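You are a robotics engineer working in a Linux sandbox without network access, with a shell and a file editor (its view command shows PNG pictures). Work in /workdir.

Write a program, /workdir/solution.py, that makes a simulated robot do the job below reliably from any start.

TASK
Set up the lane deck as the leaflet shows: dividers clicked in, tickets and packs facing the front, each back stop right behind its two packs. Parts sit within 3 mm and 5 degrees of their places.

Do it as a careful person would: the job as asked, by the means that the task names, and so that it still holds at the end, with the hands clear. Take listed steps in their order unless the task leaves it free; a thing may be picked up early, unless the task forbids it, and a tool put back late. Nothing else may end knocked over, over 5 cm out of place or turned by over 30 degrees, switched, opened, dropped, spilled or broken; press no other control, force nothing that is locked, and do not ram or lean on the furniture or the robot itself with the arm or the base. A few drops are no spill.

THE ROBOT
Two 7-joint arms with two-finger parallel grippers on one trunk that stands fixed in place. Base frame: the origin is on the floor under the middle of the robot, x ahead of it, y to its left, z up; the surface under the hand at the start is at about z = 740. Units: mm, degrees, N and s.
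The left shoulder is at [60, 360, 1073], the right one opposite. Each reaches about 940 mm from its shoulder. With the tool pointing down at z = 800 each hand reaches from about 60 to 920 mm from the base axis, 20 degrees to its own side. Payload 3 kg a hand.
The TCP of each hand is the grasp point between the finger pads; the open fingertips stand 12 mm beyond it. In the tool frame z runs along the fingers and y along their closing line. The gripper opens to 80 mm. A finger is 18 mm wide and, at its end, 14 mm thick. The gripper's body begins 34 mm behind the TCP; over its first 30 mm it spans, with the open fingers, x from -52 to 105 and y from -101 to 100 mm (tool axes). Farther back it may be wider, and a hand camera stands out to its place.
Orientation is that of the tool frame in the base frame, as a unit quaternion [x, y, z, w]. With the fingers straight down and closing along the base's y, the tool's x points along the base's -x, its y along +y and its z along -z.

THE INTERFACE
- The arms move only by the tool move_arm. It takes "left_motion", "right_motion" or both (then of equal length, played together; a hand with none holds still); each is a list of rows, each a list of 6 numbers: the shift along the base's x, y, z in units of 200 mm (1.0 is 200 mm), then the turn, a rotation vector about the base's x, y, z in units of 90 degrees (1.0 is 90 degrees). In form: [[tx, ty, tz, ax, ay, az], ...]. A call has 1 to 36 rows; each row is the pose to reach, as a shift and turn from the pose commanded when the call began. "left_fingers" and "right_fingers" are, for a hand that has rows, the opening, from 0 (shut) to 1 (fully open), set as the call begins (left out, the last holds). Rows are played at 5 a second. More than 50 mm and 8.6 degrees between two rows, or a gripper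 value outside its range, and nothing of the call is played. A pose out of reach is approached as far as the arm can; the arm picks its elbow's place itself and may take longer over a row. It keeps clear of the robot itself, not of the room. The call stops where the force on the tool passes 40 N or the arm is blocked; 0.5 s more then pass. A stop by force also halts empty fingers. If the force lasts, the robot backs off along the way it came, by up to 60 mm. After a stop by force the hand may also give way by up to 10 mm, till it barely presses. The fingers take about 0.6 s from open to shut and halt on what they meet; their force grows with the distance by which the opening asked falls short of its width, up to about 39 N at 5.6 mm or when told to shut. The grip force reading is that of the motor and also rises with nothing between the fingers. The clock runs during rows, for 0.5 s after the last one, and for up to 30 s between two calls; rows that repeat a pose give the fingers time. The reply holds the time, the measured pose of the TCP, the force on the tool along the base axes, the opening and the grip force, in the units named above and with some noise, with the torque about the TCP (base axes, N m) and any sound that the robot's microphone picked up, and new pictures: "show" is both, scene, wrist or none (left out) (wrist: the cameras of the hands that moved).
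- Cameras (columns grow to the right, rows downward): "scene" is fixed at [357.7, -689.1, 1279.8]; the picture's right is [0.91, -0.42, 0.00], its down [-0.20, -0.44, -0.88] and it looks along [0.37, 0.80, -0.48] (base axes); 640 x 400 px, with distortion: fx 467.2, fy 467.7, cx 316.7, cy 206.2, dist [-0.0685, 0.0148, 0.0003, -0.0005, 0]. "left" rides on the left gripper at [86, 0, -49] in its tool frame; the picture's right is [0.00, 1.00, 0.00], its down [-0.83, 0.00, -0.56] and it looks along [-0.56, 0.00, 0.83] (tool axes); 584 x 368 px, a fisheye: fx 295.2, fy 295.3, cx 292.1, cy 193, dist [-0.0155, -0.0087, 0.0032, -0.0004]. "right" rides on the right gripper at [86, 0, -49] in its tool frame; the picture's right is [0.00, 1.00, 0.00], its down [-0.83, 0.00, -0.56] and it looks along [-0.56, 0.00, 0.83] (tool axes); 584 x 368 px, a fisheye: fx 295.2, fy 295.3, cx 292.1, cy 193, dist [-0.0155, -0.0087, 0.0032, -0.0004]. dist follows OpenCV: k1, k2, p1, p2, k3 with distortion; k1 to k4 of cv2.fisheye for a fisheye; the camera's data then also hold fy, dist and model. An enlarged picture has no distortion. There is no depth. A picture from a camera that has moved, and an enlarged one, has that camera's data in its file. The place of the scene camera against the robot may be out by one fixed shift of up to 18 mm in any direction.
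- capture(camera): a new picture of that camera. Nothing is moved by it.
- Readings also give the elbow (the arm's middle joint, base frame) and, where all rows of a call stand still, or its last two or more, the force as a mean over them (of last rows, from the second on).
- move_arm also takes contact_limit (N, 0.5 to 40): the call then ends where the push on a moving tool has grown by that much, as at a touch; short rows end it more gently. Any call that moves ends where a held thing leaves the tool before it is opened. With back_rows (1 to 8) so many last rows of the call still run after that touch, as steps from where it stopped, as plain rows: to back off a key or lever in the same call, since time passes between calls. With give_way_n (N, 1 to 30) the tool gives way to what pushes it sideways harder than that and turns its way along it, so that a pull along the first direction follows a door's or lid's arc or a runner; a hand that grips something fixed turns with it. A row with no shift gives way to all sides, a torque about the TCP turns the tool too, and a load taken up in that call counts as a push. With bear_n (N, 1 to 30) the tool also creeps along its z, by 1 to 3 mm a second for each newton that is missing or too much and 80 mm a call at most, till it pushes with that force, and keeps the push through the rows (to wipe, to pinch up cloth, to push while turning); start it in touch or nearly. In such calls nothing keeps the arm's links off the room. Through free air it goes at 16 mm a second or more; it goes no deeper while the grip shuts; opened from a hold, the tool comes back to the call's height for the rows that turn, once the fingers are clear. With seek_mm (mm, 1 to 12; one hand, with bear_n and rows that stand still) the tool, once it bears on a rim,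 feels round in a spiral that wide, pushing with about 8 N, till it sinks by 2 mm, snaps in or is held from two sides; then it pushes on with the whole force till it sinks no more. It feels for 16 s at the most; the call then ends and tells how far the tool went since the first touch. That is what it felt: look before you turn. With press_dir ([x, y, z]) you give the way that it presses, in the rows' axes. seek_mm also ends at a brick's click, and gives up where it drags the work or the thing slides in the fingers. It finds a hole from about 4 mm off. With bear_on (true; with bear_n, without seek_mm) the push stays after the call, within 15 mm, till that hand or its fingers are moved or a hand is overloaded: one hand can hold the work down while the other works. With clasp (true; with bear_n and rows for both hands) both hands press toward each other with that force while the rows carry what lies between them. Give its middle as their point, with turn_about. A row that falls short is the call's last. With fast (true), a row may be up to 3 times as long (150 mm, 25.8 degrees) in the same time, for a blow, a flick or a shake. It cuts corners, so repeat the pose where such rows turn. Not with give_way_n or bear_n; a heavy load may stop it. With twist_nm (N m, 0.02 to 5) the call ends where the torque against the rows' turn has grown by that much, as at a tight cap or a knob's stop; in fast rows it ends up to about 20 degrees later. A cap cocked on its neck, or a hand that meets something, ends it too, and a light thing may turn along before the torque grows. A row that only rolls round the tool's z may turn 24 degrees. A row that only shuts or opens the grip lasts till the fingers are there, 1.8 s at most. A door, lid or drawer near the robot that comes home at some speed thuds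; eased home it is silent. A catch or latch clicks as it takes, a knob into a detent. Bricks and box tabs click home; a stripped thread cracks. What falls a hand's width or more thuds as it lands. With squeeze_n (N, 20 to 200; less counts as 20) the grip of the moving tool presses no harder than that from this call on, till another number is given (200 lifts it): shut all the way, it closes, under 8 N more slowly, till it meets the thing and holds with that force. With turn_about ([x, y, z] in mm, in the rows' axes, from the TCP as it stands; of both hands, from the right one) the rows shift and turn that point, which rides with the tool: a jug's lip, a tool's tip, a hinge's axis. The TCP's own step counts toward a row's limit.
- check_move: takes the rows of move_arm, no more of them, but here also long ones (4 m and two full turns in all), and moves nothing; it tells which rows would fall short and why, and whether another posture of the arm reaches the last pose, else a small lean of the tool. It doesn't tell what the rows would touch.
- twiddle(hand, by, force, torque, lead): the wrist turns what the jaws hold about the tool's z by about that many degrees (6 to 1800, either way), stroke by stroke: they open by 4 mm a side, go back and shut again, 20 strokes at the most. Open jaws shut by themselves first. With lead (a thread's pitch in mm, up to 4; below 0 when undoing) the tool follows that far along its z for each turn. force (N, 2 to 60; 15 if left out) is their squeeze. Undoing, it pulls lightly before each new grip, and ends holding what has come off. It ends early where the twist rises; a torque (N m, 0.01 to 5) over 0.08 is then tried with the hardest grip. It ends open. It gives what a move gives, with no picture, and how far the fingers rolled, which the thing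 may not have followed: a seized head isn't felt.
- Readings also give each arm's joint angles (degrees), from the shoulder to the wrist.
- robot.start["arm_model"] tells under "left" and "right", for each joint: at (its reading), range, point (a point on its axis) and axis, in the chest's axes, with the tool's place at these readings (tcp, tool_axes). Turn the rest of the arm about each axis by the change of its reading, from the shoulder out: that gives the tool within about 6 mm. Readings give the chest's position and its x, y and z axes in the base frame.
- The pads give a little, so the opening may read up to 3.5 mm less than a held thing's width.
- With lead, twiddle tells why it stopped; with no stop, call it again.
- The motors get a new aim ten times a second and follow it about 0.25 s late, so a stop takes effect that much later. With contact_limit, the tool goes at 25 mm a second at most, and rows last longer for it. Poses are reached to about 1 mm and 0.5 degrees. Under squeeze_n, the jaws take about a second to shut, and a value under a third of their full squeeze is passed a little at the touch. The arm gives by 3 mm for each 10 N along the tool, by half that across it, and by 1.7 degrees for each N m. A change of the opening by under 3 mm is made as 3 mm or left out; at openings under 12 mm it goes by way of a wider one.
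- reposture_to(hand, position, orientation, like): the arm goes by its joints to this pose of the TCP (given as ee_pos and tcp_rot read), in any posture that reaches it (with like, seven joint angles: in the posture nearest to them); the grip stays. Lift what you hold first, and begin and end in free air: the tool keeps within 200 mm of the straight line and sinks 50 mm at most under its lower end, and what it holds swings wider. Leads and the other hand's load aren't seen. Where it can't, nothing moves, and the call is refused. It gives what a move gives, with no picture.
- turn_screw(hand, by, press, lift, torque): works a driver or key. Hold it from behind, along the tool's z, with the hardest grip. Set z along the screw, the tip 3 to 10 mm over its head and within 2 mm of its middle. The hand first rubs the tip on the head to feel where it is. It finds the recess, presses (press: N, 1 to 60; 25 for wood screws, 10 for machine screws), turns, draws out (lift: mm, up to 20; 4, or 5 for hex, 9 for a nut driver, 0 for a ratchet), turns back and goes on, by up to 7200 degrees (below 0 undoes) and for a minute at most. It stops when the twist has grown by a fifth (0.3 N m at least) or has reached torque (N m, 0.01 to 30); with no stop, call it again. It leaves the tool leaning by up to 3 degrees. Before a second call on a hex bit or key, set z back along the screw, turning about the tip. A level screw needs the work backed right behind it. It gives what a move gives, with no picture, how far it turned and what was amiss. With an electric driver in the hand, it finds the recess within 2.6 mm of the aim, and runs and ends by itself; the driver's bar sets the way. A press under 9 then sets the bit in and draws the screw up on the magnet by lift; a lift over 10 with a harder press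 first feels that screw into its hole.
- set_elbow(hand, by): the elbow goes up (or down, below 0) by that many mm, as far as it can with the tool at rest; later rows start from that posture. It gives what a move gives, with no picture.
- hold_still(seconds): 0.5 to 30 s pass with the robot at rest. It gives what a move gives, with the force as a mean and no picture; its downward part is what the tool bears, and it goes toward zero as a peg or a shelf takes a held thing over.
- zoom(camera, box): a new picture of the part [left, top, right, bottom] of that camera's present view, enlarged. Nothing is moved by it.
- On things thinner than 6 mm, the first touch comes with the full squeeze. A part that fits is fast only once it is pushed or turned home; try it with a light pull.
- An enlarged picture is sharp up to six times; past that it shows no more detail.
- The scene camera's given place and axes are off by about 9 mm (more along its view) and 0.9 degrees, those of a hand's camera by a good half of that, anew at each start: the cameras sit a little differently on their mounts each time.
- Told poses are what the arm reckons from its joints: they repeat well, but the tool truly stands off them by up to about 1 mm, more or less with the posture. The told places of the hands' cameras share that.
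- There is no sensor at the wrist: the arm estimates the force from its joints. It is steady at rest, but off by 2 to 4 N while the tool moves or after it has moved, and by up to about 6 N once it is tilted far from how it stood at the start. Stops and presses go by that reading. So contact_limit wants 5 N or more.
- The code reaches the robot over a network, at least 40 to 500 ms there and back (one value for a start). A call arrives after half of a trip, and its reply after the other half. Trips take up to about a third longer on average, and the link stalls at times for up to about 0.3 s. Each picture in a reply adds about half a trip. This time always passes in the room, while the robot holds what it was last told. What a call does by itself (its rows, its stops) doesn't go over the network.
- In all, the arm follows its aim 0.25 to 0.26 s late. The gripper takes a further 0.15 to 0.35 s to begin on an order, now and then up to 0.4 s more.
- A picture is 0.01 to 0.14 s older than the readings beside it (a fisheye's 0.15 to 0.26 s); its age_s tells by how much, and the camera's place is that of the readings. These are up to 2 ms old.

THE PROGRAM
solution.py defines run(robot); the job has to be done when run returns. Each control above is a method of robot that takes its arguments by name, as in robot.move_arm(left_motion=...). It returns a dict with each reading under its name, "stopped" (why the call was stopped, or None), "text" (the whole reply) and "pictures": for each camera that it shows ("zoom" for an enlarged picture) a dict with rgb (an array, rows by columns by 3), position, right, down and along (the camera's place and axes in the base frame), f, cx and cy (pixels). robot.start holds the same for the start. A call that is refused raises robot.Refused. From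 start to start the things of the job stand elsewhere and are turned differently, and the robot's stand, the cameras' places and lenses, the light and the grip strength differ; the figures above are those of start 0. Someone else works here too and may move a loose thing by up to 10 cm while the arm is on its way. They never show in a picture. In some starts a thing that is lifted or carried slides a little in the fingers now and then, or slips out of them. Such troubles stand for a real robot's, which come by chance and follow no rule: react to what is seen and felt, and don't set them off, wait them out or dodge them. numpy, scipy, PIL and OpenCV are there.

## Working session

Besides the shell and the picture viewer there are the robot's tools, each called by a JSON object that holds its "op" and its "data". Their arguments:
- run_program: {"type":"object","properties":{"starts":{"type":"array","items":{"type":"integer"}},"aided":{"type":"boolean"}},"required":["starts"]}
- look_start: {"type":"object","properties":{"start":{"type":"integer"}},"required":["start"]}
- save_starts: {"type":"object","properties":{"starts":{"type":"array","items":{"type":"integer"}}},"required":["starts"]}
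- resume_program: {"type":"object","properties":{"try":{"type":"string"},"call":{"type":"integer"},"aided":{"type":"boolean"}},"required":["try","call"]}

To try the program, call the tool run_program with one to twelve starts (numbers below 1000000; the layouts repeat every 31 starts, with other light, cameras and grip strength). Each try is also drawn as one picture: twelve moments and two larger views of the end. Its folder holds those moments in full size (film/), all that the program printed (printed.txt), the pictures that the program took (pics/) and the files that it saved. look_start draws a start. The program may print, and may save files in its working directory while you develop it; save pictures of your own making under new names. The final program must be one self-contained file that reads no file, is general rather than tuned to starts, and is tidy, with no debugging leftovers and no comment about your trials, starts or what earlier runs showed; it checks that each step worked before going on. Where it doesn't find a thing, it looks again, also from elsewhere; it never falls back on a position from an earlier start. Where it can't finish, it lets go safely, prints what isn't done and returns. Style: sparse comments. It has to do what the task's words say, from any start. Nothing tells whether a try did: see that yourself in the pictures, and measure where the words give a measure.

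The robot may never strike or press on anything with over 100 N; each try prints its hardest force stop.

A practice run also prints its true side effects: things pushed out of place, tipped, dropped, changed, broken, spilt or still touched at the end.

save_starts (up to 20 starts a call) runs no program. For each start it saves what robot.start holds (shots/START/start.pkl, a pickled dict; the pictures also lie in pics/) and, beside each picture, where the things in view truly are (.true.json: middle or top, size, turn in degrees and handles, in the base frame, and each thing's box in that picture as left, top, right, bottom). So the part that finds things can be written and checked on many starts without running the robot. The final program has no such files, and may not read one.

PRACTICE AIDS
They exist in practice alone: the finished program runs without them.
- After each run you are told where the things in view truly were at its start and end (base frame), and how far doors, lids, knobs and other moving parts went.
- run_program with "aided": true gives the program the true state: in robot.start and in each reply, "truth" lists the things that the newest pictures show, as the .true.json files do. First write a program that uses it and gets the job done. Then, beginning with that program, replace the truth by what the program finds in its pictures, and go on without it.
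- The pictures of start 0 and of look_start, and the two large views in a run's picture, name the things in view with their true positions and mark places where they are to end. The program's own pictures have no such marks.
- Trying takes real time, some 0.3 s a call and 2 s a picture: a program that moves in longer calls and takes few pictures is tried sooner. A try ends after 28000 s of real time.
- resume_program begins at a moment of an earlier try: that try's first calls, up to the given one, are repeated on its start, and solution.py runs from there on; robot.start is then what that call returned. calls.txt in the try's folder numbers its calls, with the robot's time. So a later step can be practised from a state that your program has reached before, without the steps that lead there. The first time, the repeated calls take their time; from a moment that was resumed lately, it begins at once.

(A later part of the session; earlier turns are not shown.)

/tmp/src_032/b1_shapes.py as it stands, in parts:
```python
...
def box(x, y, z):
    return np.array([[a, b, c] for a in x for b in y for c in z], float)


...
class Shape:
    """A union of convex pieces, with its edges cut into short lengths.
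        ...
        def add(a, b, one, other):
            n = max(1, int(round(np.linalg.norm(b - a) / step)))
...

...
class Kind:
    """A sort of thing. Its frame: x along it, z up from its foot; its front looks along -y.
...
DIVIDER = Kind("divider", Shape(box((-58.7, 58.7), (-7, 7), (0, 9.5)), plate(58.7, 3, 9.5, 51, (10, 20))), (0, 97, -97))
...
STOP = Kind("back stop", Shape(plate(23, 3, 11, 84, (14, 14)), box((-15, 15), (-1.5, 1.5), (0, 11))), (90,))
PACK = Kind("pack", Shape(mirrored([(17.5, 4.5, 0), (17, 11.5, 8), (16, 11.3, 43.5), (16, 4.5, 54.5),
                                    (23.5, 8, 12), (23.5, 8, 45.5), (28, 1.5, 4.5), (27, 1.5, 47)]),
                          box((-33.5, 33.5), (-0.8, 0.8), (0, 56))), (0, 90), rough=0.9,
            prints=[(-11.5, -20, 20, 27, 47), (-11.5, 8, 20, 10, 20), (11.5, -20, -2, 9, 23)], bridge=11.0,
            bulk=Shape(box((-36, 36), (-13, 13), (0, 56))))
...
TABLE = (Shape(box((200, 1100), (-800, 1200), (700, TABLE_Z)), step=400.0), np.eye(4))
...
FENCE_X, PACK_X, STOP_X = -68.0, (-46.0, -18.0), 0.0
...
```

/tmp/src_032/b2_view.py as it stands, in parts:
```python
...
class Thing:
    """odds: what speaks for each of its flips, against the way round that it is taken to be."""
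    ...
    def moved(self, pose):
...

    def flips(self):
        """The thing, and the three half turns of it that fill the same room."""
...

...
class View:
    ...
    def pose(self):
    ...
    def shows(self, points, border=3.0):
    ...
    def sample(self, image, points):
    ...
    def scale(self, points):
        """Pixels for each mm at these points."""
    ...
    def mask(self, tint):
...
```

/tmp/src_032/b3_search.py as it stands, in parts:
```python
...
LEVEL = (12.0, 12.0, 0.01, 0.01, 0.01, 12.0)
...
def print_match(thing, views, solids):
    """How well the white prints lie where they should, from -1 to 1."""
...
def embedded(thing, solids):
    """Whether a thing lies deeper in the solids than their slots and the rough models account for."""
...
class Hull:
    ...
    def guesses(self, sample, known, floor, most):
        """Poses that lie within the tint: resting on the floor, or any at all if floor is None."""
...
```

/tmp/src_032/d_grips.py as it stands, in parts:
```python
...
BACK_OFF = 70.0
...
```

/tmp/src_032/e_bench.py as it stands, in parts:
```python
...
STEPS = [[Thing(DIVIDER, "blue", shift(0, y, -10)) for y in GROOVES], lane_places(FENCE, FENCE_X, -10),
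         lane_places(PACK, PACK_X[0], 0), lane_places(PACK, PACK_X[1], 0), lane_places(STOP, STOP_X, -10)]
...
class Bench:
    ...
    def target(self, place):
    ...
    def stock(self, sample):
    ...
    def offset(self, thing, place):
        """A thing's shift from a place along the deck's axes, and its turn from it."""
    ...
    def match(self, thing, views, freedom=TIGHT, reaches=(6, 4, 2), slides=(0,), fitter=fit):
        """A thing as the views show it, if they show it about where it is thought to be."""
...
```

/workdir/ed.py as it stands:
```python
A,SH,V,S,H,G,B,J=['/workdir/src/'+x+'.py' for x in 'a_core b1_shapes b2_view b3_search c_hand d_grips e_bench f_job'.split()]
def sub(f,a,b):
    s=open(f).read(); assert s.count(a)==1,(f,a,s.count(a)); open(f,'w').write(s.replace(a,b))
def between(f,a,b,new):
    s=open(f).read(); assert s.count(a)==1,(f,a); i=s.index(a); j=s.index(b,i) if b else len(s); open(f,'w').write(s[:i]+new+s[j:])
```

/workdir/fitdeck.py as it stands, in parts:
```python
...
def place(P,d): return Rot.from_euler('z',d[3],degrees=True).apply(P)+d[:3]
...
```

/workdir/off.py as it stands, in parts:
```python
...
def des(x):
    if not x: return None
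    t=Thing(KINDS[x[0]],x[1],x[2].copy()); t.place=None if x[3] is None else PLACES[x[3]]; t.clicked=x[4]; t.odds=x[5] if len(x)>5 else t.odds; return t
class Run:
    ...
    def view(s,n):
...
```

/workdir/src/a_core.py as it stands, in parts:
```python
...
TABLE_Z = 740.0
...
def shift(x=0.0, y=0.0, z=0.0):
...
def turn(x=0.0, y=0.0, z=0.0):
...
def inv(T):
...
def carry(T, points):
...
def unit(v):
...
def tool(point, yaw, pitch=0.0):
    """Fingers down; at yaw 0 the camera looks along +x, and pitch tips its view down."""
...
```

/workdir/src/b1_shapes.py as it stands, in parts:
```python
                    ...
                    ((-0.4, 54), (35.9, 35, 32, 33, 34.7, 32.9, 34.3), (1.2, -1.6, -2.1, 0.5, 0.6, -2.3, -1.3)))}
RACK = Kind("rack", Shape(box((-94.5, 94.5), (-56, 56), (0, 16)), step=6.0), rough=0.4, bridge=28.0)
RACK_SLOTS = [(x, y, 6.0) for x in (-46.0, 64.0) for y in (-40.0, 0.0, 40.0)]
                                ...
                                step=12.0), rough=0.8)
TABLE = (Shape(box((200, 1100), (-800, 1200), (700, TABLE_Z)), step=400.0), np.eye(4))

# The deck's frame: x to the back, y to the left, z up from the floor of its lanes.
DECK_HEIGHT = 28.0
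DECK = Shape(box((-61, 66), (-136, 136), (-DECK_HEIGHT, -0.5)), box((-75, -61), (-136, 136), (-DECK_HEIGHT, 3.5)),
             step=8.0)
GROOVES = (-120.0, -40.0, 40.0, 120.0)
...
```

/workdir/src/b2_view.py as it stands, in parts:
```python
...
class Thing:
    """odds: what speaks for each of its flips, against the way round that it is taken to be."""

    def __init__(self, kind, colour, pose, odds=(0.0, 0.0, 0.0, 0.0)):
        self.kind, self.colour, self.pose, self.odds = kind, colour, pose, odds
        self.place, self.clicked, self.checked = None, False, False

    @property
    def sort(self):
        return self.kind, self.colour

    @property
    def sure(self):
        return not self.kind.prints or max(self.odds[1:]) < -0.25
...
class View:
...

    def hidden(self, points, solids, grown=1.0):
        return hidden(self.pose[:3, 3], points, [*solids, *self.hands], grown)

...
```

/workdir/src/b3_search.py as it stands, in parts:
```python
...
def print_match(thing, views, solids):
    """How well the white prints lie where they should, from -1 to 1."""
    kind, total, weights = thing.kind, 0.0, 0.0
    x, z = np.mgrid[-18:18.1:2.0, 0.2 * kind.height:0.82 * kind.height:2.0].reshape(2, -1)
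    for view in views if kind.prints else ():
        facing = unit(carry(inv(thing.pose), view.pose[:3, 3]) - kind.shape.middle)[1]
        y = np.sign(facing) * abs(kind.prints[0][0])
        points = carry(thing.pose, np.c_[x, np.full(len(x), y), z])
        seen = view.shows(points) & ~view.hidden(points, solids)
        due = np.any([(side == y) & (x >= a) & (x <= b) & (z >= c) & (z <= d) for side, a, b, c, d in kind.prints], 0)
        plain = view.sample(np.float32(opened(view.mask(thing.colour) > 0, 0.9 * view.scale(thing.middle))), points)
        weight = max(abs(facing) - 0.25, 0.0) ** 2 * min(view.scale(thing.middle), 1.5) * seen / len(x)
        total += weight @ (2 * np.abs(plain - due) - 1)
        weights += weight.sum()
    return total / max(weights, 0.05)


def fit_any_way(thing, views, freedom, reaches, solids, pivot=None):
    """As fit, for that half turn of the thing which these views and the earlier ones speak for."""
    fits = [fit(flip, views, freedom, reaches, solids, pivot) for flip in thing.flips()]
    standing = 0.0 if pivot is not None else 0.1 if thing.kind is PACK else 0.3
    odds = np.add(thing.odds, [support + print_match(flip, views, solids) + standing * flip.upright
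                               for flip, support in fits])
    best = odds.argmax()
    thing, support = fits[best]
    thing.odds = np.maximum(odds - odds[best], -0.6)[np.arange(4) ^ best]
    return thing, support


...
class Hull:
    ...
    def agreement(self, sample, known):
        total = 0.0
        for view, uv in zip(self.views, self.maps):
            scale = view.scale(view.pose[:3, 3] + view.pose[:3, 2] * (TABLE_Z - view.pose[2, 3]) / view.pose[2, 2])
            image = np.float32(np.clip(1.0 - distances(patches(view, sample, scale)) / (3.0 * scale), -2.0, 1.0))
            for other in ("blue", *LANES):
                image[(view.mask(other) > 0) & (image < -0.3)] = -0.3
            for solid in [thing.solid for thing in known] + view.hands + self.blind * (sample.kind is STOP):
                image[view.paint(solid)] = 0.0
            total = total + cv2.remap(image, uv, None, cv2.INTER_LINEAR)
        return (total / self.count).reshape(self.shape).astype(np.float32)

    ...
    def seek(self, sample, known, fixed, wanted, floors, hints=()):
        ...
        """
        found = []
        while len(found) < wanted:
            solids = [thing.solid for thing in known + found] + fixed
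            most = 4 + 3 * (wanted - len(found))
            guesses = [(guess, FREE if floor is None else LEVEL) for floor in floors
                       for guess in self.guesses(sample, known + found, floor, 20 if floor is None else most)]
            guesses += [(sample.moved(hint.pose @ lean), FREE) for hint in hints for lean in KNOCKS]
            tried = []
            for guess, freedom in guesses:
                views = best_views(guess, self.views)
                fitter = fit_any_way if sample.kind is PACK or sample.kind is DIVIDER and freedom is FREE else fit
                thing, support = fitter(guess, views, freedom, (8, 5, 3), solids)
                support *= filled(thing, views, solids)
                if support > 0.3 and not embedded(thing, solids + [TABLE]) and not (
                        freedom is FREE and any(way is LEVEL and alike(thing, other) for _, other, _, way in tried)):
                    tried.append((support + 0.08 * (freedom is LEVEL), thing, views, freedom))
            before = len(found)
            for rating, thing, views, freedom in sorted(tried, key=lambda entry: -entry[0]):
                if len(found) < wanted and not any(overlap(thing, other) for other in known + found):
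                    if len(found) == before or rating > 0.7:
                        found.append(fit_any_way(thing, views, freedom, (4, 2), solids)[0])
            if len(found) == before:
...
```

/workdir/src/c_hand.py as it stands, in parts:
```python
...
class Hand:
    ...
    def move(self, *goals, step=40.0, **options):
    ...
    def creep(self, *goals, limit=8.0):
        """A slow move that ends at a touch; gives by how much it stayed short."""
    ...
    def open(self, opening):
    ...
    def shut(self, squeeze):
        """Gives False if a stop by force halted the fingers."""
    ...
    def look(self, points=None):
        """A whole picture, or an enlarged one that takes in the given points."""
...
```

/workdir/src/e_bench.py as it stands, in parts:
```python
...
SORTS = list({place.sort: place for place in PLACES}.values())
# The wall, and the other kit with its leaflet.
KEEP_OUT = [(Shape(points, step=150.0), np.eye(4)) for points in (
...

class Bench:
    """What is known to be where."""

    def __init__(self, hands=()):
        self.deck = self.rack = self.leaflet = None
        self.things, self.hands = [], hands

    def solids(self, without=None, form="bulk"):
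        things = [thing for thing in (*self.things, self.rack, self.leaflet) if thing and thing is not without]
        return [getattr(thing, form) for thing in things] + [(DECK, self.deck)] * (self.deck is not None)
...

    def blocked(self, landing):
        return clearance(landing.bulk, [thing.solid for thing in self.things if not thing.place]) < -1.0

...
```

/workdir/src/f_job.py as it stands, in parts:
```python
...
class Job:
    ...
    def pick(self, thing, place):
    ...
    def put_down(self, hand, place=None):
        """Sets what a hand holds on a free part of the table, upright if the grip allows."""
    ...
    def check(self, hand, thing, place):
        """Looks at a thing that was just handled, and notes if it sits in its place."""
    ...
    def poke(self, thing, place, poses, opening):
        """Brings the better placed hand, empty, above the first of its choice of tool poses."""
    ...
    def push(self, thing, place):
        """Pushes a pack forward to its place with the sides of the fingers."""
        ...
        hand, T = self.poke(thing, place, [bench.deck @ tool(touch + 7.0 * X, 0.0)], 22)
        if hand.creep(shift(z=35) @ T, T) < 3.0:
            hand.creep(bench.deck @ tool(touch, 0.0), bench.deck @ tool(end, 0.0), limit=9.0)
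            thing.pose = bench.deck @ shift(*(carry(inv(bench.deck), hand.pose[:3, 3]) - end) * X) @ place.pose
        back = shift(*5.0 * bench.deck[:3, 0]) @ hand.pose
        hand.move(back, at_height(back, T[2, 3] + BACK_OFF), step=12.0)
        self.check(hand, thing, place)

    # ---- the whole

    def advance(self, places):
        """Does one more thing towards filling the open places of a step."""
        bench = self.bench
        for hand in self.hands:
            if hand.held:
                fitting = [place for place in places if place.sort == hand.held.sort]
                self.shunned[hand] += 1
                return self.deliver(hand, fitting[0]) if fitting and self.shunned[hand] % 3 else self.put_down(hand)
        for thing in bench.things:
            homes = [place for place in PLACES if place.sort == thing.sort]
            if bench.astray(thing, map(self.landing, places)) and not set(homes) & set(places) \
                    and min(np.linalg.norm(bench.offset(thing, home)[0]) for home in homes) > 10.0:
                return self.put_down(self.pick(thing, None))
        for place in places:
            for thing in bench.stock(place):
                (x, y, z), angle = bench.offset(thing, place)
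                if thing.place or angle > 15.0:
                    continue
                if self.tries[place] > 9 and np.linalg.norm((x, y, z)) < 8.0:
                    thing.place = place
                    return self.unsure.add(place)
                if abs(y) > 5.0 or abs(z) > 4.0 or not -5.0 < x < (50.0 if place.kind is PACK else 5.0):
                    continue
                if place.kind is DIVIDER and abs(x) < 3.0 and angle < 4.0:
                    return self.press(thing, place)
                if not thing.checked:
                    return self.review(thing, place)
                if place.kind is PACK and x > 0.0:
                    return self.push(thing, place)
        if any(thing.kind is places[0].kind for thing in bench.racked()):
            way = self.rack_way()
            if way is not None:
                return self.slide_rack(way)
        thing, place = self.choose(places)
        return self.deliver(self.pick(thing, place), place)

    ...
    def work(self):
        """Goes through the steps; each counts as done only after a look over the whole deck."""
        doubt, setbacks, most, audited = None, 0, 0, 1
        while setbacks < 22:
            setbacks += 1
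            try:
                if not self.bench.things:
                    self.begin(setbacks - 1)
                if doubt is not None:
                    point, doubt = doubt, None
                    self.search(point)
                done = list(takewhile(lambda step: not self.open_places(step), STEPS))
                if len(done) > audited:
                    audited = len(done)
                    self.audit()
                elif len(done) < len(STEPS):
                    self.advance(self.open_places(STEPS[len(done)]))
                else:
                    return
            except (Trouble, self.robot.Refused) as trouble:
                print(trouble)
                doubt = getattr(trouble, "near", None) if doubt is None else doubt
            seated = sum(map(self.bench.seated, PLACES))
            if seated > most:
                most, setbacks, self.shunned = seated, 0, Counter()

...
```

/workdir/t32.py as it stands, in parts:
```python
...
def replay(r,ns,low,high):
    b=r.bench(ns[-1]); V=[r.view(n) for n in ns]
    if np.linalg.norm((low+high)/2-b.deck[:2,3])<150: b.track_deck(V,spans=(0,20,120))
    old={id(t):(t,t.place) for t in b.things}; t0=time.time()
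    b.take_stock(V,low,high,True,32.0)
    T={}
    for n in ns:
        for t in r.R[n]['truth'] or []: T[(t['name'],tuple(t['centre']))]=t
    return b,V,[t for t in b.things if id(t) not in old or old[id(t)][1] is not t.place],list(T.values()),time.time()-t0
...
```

```bash
cd /workdir && sed -i 's/\.clicked/.fast/g' src/*.py dev_rec.py off.py dry.py t10.py 2>/dev/null; cat > e1.py <<'E'
from ed import *
sub(V,'''    """odds: what speaks for each of its flips, against the way round that it is taken to be."""
''','''    """odds: what speaks for each of its flips, against the way round that it is taken to be.

    place: where it sits as it should. fast: a knock can't shift it from there. checked: it has had a close look.
    """
''')
sub(V,'''    def hidden(self, points, solids, grown=1.0):
''','''    def facing(self, thing):
        """How squarely a thing's back (1) or front (-1) faces the camera."""
        return unit(self.pose[:3, 3] - thing.middle) @ thing.pose[:3, 1]

    def hidden(self, points, solids, grown=1.0):
''')
sub(S,'''        facing = unit(carry(inv(thing.pose), view.pose[:3, 3]) - kind.shape.middle)[1]
''','''        facing = view.facing(thing)
''')
sub(S,'''def fit_any_way(''','''def corner_match(thing, views, solids):
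    """Whether the fuller of a divider's top corners is at its front, from -1 to 1."""
    points = carry(thing.pose, [(-54.7, 0, 47), (54.7, 0, 47)])
    votes = [view.sample(view.mask(thing.tint), points) @ (1, -1) for view in views
             if abs(view.facing(thing)) > 0.45 and view.scale(thing.middle) > 0.9
             and view.shows(points).all() and not view.hidden(points, solids).any()]
    return sum(votes) / max(len(votes), 1)


def fit_any_way(''')
sub(S,'''    odds = np.add(thing.odds, [support + print_match(flip, views, solids) + standing * flip.upright
''','''    weight, match = (0.35, corner_match) if thing.kind is DIVIDER else (1.0, print_match)
    odds = np.add(thing.odds, [support + weight * match(flip, views, solids) + standing * flip.upright
''')
sub(S,'not embedded(thing, solids + [TABLE])','not embedded(thing, solids + KEEP_OUT + [TABLE])')
between(B,'# The wall, and the other kit','TIGHT =','')
sub(SH,'''step=400.0), np.eye(4))
''','''step=400.0), np.eye(4))
# The wall, and the other kit with its leaflet.
KEEP_OUT = [(Shape(points, step=150.0), np.eye(4)) for points in (
    box((1075, 1100), (-800, 1200), (740, 1600)), box((300, 1075), (640, 1200), (740, 820)),
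    box((760, 1075), (620, 1200), (740, 1020)), box((870, 1075), (550, 620), (740, 1020)))]
''')
sub(J,'''            if thing.fast or thing.kind is not DIVIDER:
                thing.place, thing.pose = place, bench.target(place).pose
''','''            if thing.fast or thing.kind is not DIVIDER:
                thing.place, thing.pose, thing.fast = place, bench.target(place).pose, thing.kind is not STOP
''')
sub(J,'None, 0, 0, 1','None, 0, 0, 2')
sub(J,'"""Goes through the steps; each counts as done only after a look over the whole deck."""','"""Goes through the steps; those with loose parts count as done only after a look over the whole deck."""')
sub(J,'''    # ---- the whole
''','''    def square(self, thing, place):
        """Straightens the two packs of a lane by clamping them together; a stop behind them comes out first."""
        bench = self.bench
        *pair, stop = bench.lane(place)
        if stop[0]:
            return self.put_down(self.pick(stop[0], None))
        middle = (np.mean(PACK_X), place.pose[1, 3], PACK.height - 9.0)
        hand, T = self.poke(thing, place, [bench.deck @ tool(middle, yaw) for yaw in (90, -90)], 80)
        if hand.creep(shift(z=30) @ T, T) < 3.0 and hand.shut(20):
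            for pack, home in pair:
                pack.pose = bench.target(home).pose
        hand.open(68)
        hand.move(shift(z=BACK_OFF) @ T, step=12.0)
        for pack, home in pair:
            self.check(hand, pack, home)

    # ---- the whole
''')
sub(J,'''                if abs(y) > 5.0 or abs(z) > 4.0 or not -5.0 < x < (50.0 if place.kind is PACK else 5.0):
                    continue
''','''                front, back = (-11.0, 50.0) if place.kind is PACK else (-5.0, 5.0)
                if abs(y) > 5.0 or abs(z) > 4.0 or not front < x < back:
                    continue
''')
sub(J,'''                if place.kind is PACK and x > 0.0:
                    return self.push(thing, place)
''','''                if place.kind is PACK:
                    lane = bench.lane(place)
                    if lane[0][0] and lane[1][0] and (x < 0.0 or angle > 4.0 or place in STEPS[2] or lane[2][0]):
                        return self.square(thing, place)
                    if x > 0.0:
                        return self.push(thing, place)
''')
sub(B,'''    def blocked(self, landing):
''','''    def lane(self, place):
        """For the packs and the stop of a place's lane: the thing that is about there, if any, and its place."""
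        def about(thing, home):
            way, angle = self.offset(thing, home)
            return np.linalg.norm(way) < 11.0 and angle < 15.0

        return [(next((thing for thing in self.stock(home) if about(thing, home)), None), home)
                for step in STEPS[2:] for home in step if home.pose[1, 3] == place.pose[1, 3]]

    def blocked(self, landing):
''')
E
python3 e1.py; grep -n "fast" src/*.py | cut -c1-170
```

```text
src/b2_view.py:24:    place: where it sits as it should. fast: a knock can't shift it from there. checked: it has had a close look.
src/b2_view.py:29:        self.place, self.fast, self.checked = None, False, False
src/b2_view.py:292:    Besides the holes' rims these are the outlines of anchors, the places where dividers sit fast.
src/b2_view.py:294:    fast = [place.moved(deck @ place.pose) for place in anchors]
src/b2_view.py:296:    for place, thing in zip(anchors, fast):
src/b2_view.py:297:        screens = [*solids, (DECK, deck), *(other.solid for other in fast if other is not thing)]
src/b2_view.py:302:    rims = RIMS[view.shows(points) & ~view.hidden(points, [*solids, *(thing.solid for thing in fast)], 2.0)]
src/e_bench.py:137:        if thing.fast or len(views) < 2 or not thing.place and self.confirm(thing, views, LEVEL):
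src/f_job.py:553:                thing.fast = place.kind is DIVIDER and hand.snapped
src/f_job.py:585:            if thing.place and not thing.fast:
src/f_job.py:604:        elif np.hypot(x, y) < 4.5 and abs(z) < 2.5 + thing.fast and angle < 4.0 + (self.tries[place] > 2):
src/f_job.py:605:            if thing.fast or thing.kind is not DIVIDER:
src/f_job.py:606:                thing.place, thing.pose, thing.fast = place, bench.target(place).pose, thing.kind is not STOP
src/f_job.py:632:        thing.fast = hand.snapped or self.tries[place] > 1 and hand.pose[2, 3] - T[2, 3] < 3.0
```

```bash
cd /workdir && cat > e1.py <<'E'
from ed import *
between(B,'    def lane(self, place):','    def blocked(','''    def about(self, place):
        """The thing that stands about in a place, if any."""
        for thing in self.stock(place):
            way, angle = self.offset(thing, place)
            if np.linalg.norm(way) < 11.0 and angle < 15.0:
                return thing
        return None

''')
sub(B,'''class Bench:
''','''def lane(place):
    """The places of the front pack, the rear pack and the stop in a place's lane."""
    return [home for step in STEPS[2:] for home in step if home.pose[1, 3] == place.pose[1, 3]]


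class Bench:
''')
between(J,'    def square(self','    # ---- the whole','''    def square(self, thing, place):
        """Straightens the two packs of a lane by clamping them together."""
        bench = self.bench
        pair = [(bench.about(home), home) for home in lane(place)[:2]]
        middle = (np.mean(PACK_X), place.pose[1, 3], PACK.height - 9.0)
        hand, T = self.poke(thing, place, [bench.deck @ tool(middle, yaw) for yaw in (90, -90)], 80)
        if hand.creep(shift(z=30) @ T, T) < 3.0 and hand.shut(20):
            for pack, home in pair:
                pack.pose = bench.target(home).pose
        hand.open(68)
        hand.move(shift(z=BACK_OFF) @ T, step=12.0)
        for pack, home in pair:
            self.check(hand, pack, home)

''')
between(J,'''        for place in places:
            for thing in bench.stock(place):
''','''        if any(thing.kind is places[0].kind''','''        for place in places:
            loose = [thing for thing in bench.stock(place) if not thing.place]
            thing = min(loose, key=lambda thing: np.linalg.norm(bench.offset(thing, place)[0]), default=None)
            remedy = thing and self.remedy(thing, place)
            if remedy:
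                return remedy(thing, place)
''')
sub(J,'''    def advance(self, places):
''','''    def remedy(self, thing, place):
        """The action that settles a thing which is nearly in its place; None if it has to be picked up."""
        (x, y, z), angle = self.bench.offset(thing, place)
        low, high = (-11.0, 50.0) if place.kind is PACK else (-5.0, 5.0)
        if self.tries[place] > 9 and np.linalg.norm((x, y, z)) < 8.0 and angle < 15.0:
            return self.give_up
        if angle > 15.0 or abs(y) > 5.0 or abs(z) > 4.0 or not low < x < high:
            return None
        if place.kind is DIVIDER and abs(x) < 3.0 and angle < 4.0:
            return self.press
        if not thing.checked:
            return self.review
        if place.kind is not PACK:
            return None
        front, rear, stop = map(self.bench.about, lane(place))
        if front and rear and (stop or thing is front or x < 1.6):
            return (lambda *_: self.put_down(self.pick(stop, None))) if stop else self.square
        return self.push if x > 0.0 else None

    def give_up(self, thing, place):
        thing.place = place
        self.unsure.add(place)

    def advance(self, places):
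''')
E
python3 e1.py; sed -n '/def advance/,/def choose/p' src/f_job.py
```

```text
    def advance(self, places):
        """Does one more thing towards filling the open places of a step."""
        bench = self.bench
        for hand in self.hands:
            if hand.held:
                fitting = [place for place in places if place.sort == hand.held.sort]
                self.shunned[hand] += 1
                return self.deliver(hand, fitting[0]) if fitting and self.shunned[hand] % 3 else self.put_down(hand)
        for thing in bench.things:
            homes = [place for place in PLACES if place.sort == thing.sort]
            if bench.astray(thing, map(self.landing, places)) and not set(homes) & set(places) \
                    and min(np.linalg.norm(bench.offset(thing, home)[0]) for home in homes) > 10.0:
                return self.put_down(self.pick(thing, None))
        for place in places:
            loose = [thing for thing in bench.stock(place) if not thing.place]
            thing = min(loose, key=lambda thing: np.linalg.norm(bench.offset(thing, place)[0]), default=None)
            remedy = thing and self.remedy(thing, place)
            if remedy:
                return remedy(thing, place)
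        if any(thing.kind is places[0].kind for thing in bench.racked()):
            way = self.rack_way()
            if way is not None:
                return self.slide_rack(way)
        thing, place = self.choose(places)
        return self.deliver(self.pick(thing, place), place)

    def choose(self, places):
```

```bash
cd /workdir && cat > e1.py <<'E'
from ed import *
sub(J,'''        """Straightens the two packs of a lane by clamping them together."""
        bench = self.bench
        pair = [(bench.about(home), home) for home in lane(place)[:2]]
''','''        """Straightens the two packs of a lane by clamping them together; a stop behind them has to come out first."""
        bench = self.bench
        *pair, (stop, _) = [(bench.about(home), home) for home in lane(place)]
        if stop:
            self.put_down(self.pick(stop, None))
            return
''')
sub(J,'''            return (lambda *_: self.put_down(self.pick(stop, None))) if stop else self.square
''','''            return self.square
''')
sub(SH,'''RACK = Kind(''','''# All that shows white of a stop that stands on its long edge.
RIDGE = Kind("ridge", Shape(box((-30, 30), (-1.5, 1.5), (0, 3))))
RACK = Kind(''')
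sub(S,'''            tried = []
            for guess, freedom in guesses:
''','''            if sample.kind is STOP and None in floors:
                ridges = self.guesses(Thing(RIDGE, sample.colour, None), known + found, TABLE_Z + 43.0, 3)
                guesses += [(sample.moved(way.pose @ shift(-42, 0, -20) @ turn(y=90)), LEVEL)
                            for ridge in ridges for way in ridge.flips()[:2]]
            tried = []
            for guess, freedom in guesses:
''')
sub(S,'self.blind * (sample.kind is STOP)','self.blind * (sample.colour == "white")')
E
python3 e1.py; sed -i 's/<150: b.track_deck/<260: b.track_deck/' t32.py; python3 t32.py 033_start207
```

```text
033_start207 0 20 | divider d[-0.1 -0.3  0.8] z797 tilt5/5 s0.81   15s
033_start207 1 43 | divider d[-0.2  0.4 -0. ] z745 tilt97/97 s0.85 ; divider d[-0.7  0.4 -8. ] z753 tilt97/75 s0.68   10s
033_start207 2 134 | violet pack d[-0.5  0.  -0. ] z768 tilt0/0 s0.72   14s
033_start207 3 141 | violet pack d[0.2 0.  0. ] z768 tilt0/0 s0.70   18s
033_start207 4 182 | back stop d[-0.8 -0.1 -0. ] z763 tilt90/90 s0.63   12s
```

```bash
cd /workdir && wc -l src/*.py && awk 'length>120 {print FILENAME": "FNR": "length}' src/*.py; cat mk.sh; ls runs | tail -20
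```

```text
   122 src/a_core.py
   194 src/b1_shapes.py
   357 src/b2_view.py
   204 src/b3_search.py
   194 src/c_hand.py
    86 src/d_grips.py
   282 src/e_bench.py
   780 src/f_job.py
  2219 total
#!/bin/bash
cd /workdir; cat src/*.py dev_rec.py ${1:-exp.py} > solution.py; python3 -m py_compile solution.py
031_start176
031_start177
031_start179
031_start180
031_start181
031_start183
031_start184
031_start185
033_start183
033_start201
033_start203
033_start205
033_start206
033_start207
033_start208
033_start212
033_start214
033_start216
033_start218
033_start219
```

```bash
cd /workdir && cat src/a_core.py src/b1_shapes.py
```

```text
"""Sets up the lane deck: dividers, price fences, two rows of packs, back stops."""
from collections import Counter
from contextlib import suppress
from functools import lru_cache, partial
from itertools import product, takewhile

import cv2
import numpy as np
from scipy.ndimage import gaussian_filter1d
from scipy.spatial import ConvexHull
from scipy.spatial.transform import Rotation

# Poses are 4x4 matrices in the base frame; mm, degrees, N.
X, Y, Z = np.eye(3)
FINGERS_DOWN = np.diag([-1.0, 1.0, -1.0, 1.0])
TIP = 12.0
TABLE_Z = 740.0


class Trouble(Exception):
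    """A step did not work; near: where things may now lie otherwise than thought."""

    def __init__(self, text, near=None):
        super().__init__(text)
        self.near = near


def shift(x=0.0, y=0.0, z=0.0):
    T = np.eye(4)
    T[:3, 3] = x, y, z
    return T


def turn(x=0.0, y=0.0, z=0.0):
    T = np.eye(4)
    T[:3, :3] = cv2.Rodrigues(np.radians([x, y, z]))[0]
    return T


def frame(point, z, y):
    T = shift(*point)
    T[:3, :3] = np.c_[np.cross(y, z), y, z]
    return T


def twist(v):
    return shift(*v[:3]) @ turn(*v[3:6])


def inv(T):
    U = np.eye(4)
    U[:3, :3] = T[:3, :3].T
    U[:3, 3] = -T[:3, :3].T @ T[:3, 3]
    return U


def carry(T, points):
    return np.asarray(points, float) @ T[:3, :3].T + T[:3, 3]


def rotvec(T):
    return Rotation.from_matrix(T[:3, :3]).as_rotvec(degrees=True)


def apart(A, B):
    return np.linalg.norm(A[:3, 3] - B[:3, 3]), np.linalg.norm(rotvec(inv(A) @ B))


def heading(v):
    return np.degrees(np.arctan2(v[1], v[0]))


def wrap(angle, middle=0.0):
    return (angle - middle + 180.0) % 360.0 - 180.0 + middle


def unit(v):
    return v / (np.linalg.norm(v, axis=-1, keepdims=True) + 1e-12)


def tool(point, yaw, pitch=0.0):
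    """Fingers down; at yaw 0 the camera looks along +x, and pitch tips its view down."""
    return shift(*point) @ turn(z=yaw) @ turn(y=pitch) @ FINGERS_DOWN


def at_height(T, z):
    return shift(z=z - T[2, 3]) @ T


def solve(residuals, x, rounds=2):
    """Gauss-Newton; residuals(x) gives (measurements, priors), the former weighted robustly."""
    for _ in range(rounds):
        n = len(residuals(x)[0])
        r = np.concatenate(residuals(x))
        J = np.array([np.concatenate(residuals(x + 1e-3 * e)) - r for e in np.eye(len(x))]).T / 1e-3
        step, w = np.zeros(len(x)), np.ones(len(r))
        for softness in (8.0, 4.0, 2.0, 2.0):
            w[:n] = 1.0 / (1.0 + ((r + J @ step)[:n] / softness) ** 2)
            step = np.linalg.solve(J.T @ (J * w[:, None]) + 1e-9 * np.eye(len(x)), -J.T @ (w * r))
        x = x + step
    return x


def told_pose(picture):
    T = shift(*picture["position"])
    u, _, vt = np.linalg.svd(np.array([picture["right"], picture["down"], picture["along"]], float).T)
    T[:3, :3] = u @ vt
    return T


def lens(picture, local):
    """Pixels of points given in the camera's own axes."""
    x, y, z = local[..., 0], local[..., 1], local[..., 2]
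    if picture.get("model") == "fisheye":
        r = np.hypot(x, y) + 1e-9
        t = np.minimum(np.arctan2(r, z), 1.5)
        k = picture["dist"]
        s = t * (1 + t * t * (k[0] + t * t * (k[1] + t * t * (k[2] + t * t * k[3])))) / r
    else:
        s = 1.0 / np.maximum(z, 1.0)
    return np.stack([picture["cx"] + picture["f"] * x * s,
                     picture["cy"] + picture.get("fy", picture["f"]) * y * s], -1)


# ---------------------------------------------------------------- shapes

def box(x, y, z):
    return np.array([[a, b, c] for a in x for b in y for c in z], float)


def plate(half, thick, low, high, radii):
    """An upright plate along x whose two top corners are rounded."""
    profile = [(-half, low), (half, low)]
    for side, r in zip((-1, 1), radii):
        profile += [(side * (half - r + r * np.cos(a)), high - r + r * np.sin(a))
                    for a in np.linspace(0, np.pi / 2, 5)]
    return np.array([[x, y, z] for x, z in profile for y in (-thick / 2, thick / 2)])


def mirrored(points):
    return np.unique([[a * x, b * y, z] for x, y, z in points for a in (-1, 1) for b in (-1, 1)], axis=0)


class Shape:
    """A union of convex pieces, with its edges cut into short lengths.

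    rims: lines that stand in for the edges of the last piece, a thin sheet in the xz plane.
    """

    def __init__(self, *pieces, step=4.0, rims=()):
        self.pieces, self.planes = pieces, []
        edges = []

        def add(a, b, one, other):
            n = max(1, int(round(np.linalg.norm(b - a) / step)))
            edges.extend([*(a + (m + 0.5) * (b - a) / n), *(b - a) / n, *one, *other, number] for m in range(n))

        for number, points in enumerate(pieces):
            hull = ConvexHull(points)
            self.planes.append(np.unique(hull.equations.round(5), axis=0))
            for i, k in np.ndindex(hull.neighbors.shape) if points is not pieces[-1] or not rims else ():
                one, other = hull.equations[[i, hull.neighbors[i, k]], :3]
                if hull.neighbors[i, k] > i and one @ other < 0.9999:
                    add(*points[np.delete(hull.simplices[i], k)], one, other)
        for rim in rims:
            for a, b in zip(rim, rim[1:]):
                out = 1e-4 * np.cross(Y, b - a)
                add(a, b, out + Y, out - Y)
        edges = np.array(edges)
        self.point, self.run, self.one, self.other = (edges[:, k:k + 3] for k in (0, 3, 6, 9))
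        self.piece = edges[:, 12].astype(int)
        self.corners = np.vstack(pieces)
        self.middle = (self.corners.min(0) + self.corners.max(0)) / 2
        self.radius = np.linalg.norm(self.corners - self.middle, axis=1).max()
        centres = np.array([points.mean(0) for points in pieces])[self.piece]
        self.skin = np.vstack([self.point, self.corners, (self.point + centres)[::4] / 2])

    def depth(self, points):
        """Distance of points from the shape (a lower bound); below zero inside."""
        return np.min([(points @ p[:, :3].T + p[:, 3]).max(1) for p in self.planes], axis=0)

    def crossed(self, eye, points, reach=1.0, grown=0.0, skip=None):
        """Whether the sight lines from the eye to reach times as far as the points meet the shape."""
        hit = np.zeros(len(points), bool)
        for number, planes in enumerate(self.planes):
            height = planes[:, :3] @ eye + planes[:, 3] - grown
            if height.max() <= 0:
                continue
            rate = (points - eye) @ planes[:, :3].T
            t = -height / np.where(np.abs(rate) < 1e-9, 1e-9, rate)
            enter = np.where(rate < 0, t, 0.0).max(1)
            leave = np.where(rate >= 0, t, reach).min(1)
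            hit |= (enter < np.minimum(leave, reach)) & (True if skip is None else skip != number)
        return hit


class Kind:
    """A sort of thing. Its frame: x along it, z up from its foot; its front looks along -y.

    rests: rolls about x at which it stays on a table. prints: white patches as (y, x, x, z, z).
    bridge: half the widest gap in its colour. bulk: the room that it takes up, if not its shape.
    """

    def __init__(self, name, shape, rests=(0,), rough=0.15, prints=(), bridge=0.0, bulk=None):
        self.name, self.shape, self.bulk = name, shape, bulk or shape
        self.rests, self.rough, self.prints, self.bridge = rests, rough, prints, bridge
        self.half, _, self.height = self.bulk.corners.max(0)
        inner = shape.point - shape.middle
        inner = np.vstack([inner - np.clip(inner, -2.0, 2.0), 0.5 * inner])
        probes = [np.zeros(3)]
        while len(probes) < 28:
            probes.append(inner[np.linalg.norm(inner[:, None] - probes, axis=2).min(1).argmax()])
        self.probes = np.array(probes)


def pouch(*seals):
    """A pack with the wavy rims of its two seals, each given by its span of z and its x and y from the foot up."""
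    rims = []
    for span, x, y in seals:
        rim, inward = np.c_[x, y, np.linspace(*span, len(x))], 5.0 * np.sign(x[0]) * X
        rim = np.vstack([rim[0] * [1, 0.6, 1] - inward, rim, rim[-1] * [1, 0.6, 1] - inward])
        rims.append(rim if x[0] > 0 else rim[::-1])
    return Shape(*PACK.shape.pieces, step=3.3, rims=rims)


DIVIDER = Kind("divider", Shape(box((-58.7, 58.7), (-7, 7), (0, 9.5)), plate(58.7, 3, 9.5, 51, (10, 20))), (0, 97, -97))
FENCE = Kind("price fence", Shape(box((-36, 36), (-2, 2), (0, 40))), (90,), prints=[(-2, -22, 22, 19, 34)], bridge=9.0)
STOP = Kind("back stop", Shape(plate(23, 3, 11, 84, (14, 14)), box((-15, 15), (-1.5, 1.5), (0, 11))), (90,))
PACK = Kind("pack", Shape(mirrored([(17.5, 4.5, 0), (17, 11.5, 8), (16, 11.3, 43.5), (16, 4.5, 54.5),
                                    (23.5, 8, 12), (23.5, 8, 45.5), (28, 1.5, 4.5), (27, 1.5, 47)]),
                          box((-33.5, 33.5), (-0.8, 0.8), (0, 56))), (0, 90), rough=0.9,
            prints=[(-11.5, -20, 20, 27, 47), (-11.5, 8, 20, 10, 20), (11.5, -20, -2, 9, 23)], bridge=11.0,
            bulk=Shape(box((-36, 36), (-13, 13), (0, 56))))
POUCHES = {
    "green": pouch(((-0.3, 55.6), (-35.7, -32.8, -34.1, -34.6, -32.5, -34.2, -37), (1.3, 0.8, -2, -1.4, 1.4, 0.7, -2)),
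                   ((-0.2, 53.9), (33.2, 34.7, 33, 32.3, 33.5, 34.5, 33.3), (2.4, 1.6, -1.4, -0.3, 1.8, 2.2, -0.7))),
    "orange": pouch(((-0.5, 54.2), (-34.7, -32.8, -34.3, -33.6, -31.6, -34.3, -36.2), (1.7, 3, 2.4, 4.6, 8.2, 7.2, 0)),
                    ((-1, 55.8), (33.2, 34, 34.3, 31.2, 33.2, 34.9, 33.5), (5.3, 7.4, 2.2, -1, 2.6, 5, 3.3))),
    "violet": pouch(((-0.5, 55), (-33.6, -33.9, -34.5, -32.5, -32.5, -35.3, -34.3), (3, -0.5, -1.6, 1.6, 3.5, 1.2, 1)),
                    ((-0.4, 54), (35.9, 35, 32, 33, 34.7, 32.9, 34.3), (1.2, -1.6, -2.1, 0.5, 0.6, -2.3, -1.3)))}
# All that shows white of a stop that stands on its long edge.
RIDGE = Kind("ridge", Shape(box((-30, 30), (-1.5, 1.5), (0, 3))))
RACK = Kind("rack", Shape(box((-94.5, 94.5), (-56, 56), (0, 16)), step=6.0), rough=0.4, bridge=28.0)
RACK_SLOTS = [(x, y, 6.0) for x in (-46.0, 64.0) for y in (-40.0, 0.0, 40.0)]
LEAFLET = Kind("leaflet", Shape(np.array([[x, y, z] for x in (-212, 212) for y, z in ((0, 0), (143, 264), (143, 0))]),
                                step=12.0), rough=0.8)
TABLE = (Shape(box((200, 1100), (-800, 1200), (700, TABLE_Z)), step=400.0), np.eye(4))
# The wall, and the other kit with its leaflet.
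KEEP_OUT = [(Shape(points, step=150.0), np.eye(4)) for points in (
    box((1075, 1100), (-800, 1200), (740, 1600)), box((300, 1075), (640, 1200), (740, 820)),
    box((760, 1075), (620, 1200), (740, 1020)), box((870, 1075), (550, 620), (740, 1020)))]

# The deck's frame: x to the back, y to the left, z up from the floor of its lanes.
DECK_HEIGHT = 28.0
DECK = Shape(box((-61, 66), (-136, 136), (-DECK_HEIGHT, -0.5)), box((-75, -61), (-136, 136), (-DECK_HEIGHT, 3.5)),
             step=8.0)
GROOVES = (-120.0, -40.0, 40.0, 120.0)
LANES = {"green": 80.0, "orange": 0.0, "violet": -80.0}
FENCE_X, PACK_X, STOP_X = -68.0, (-46.0, -18.0), 0.0


def hole_rims():
    """Rims of the deck's holes: point, run, and direction away from the hole."""
    holes = [(0.0, y, -0.4, 59.8, 7.5) for y in GROOVES]
    for y in LANES.values():
        holes += [(STOP_X, y, -0.4, 2.25, 15.55), (STOP_X + 28, y, -0.4, 2.25, 15.55), (FENCE_X, y, 3.6, 2.75, 36.7)]
    rims = []
    for x, y, z, *halves in holes:
        for axis in (0, 1):
            out, run = np.eye(3)[axis], np.eye(3)[1 - axis]
            span = max(halves[1 - axis] - 1.5, 1.0)
            n = int(np.ceil(span / 5.0))
            for side in ((1,) if halves[axis] > 50 else (-1, 1)):
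                for k in range(n):
                    point = [x, y, z] + side * halves[axis] * out + ((2 * k + 1) / n - 1) * span * run
                    rims.append([*point, *(2 * span / n * run), *(side * out)])
    return np.array(rims)


RIMS = hole_rims()
LEAFLET_EDGE = np.array([[x, 0, 0, 10, 0, 0, 0, 1, 0] for x in range(-205, 206, 10)], float)


@lru_cache(maxsize=None)
def gripper(gap):
    """The hand in its tool frame."""
    pieces = [box((-20, 20), (-101, 101), (-105, -34)), box((-50, 50), (-50, 50), (-230, -95)),
              box((82, 118), (-17, 17), (-76, -33)), box((20, 82), (-8, 8), (-110, -55)),
              box((-54, -20), (-17, 17), (-95, -42))]
    for side in (-1, 1):
        inner = side * gap / 2
        pad = box((-9, 9), (inner, inner + side * 14.5), (-7, TIP))
        shank = np.vstack([box((-9, 9), (inner + side * 6, inner + side * 14.5), (-7,)),
                           box((-11, 11), (inner + side * 14, inner + side * 27), (-24, -34))])
        pieces += [pad, shank]
    return Shape(*pieces, step=6.0)


def clearance(solid, others, enough=30.0):
    """Least distance from a solid, a (shape, pose) pair, to the others; below zero where they overlap."""
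    shape, back = solid[0], inv(solid[1])
    for other, pose in others:
        T = back @ pose
        if shape.depth(carry(T, other.middle[None]))[0] - other.radius < enough:
            enough = min(enough, shape.depth(carry(T, other.skin)).min(), other.depth(carry(inv(T), shape.skin)).min())
    return enough


def hidden(eye, points, solids, grown=1.0):
    hit = np.zeros(len(points), bool)
    for shape, pose in solids:
        back = inv(pose)
        start, ends = carry(back, eye), carry(back, points)
        if np.linalg.norm(np.cross(unit(ends - start), shape.middle - start), axis=1).min(initial=1e9) < shape.radius:
            hit |= shape.crossed(start, ends, 0.995, grown)
    return hit
```

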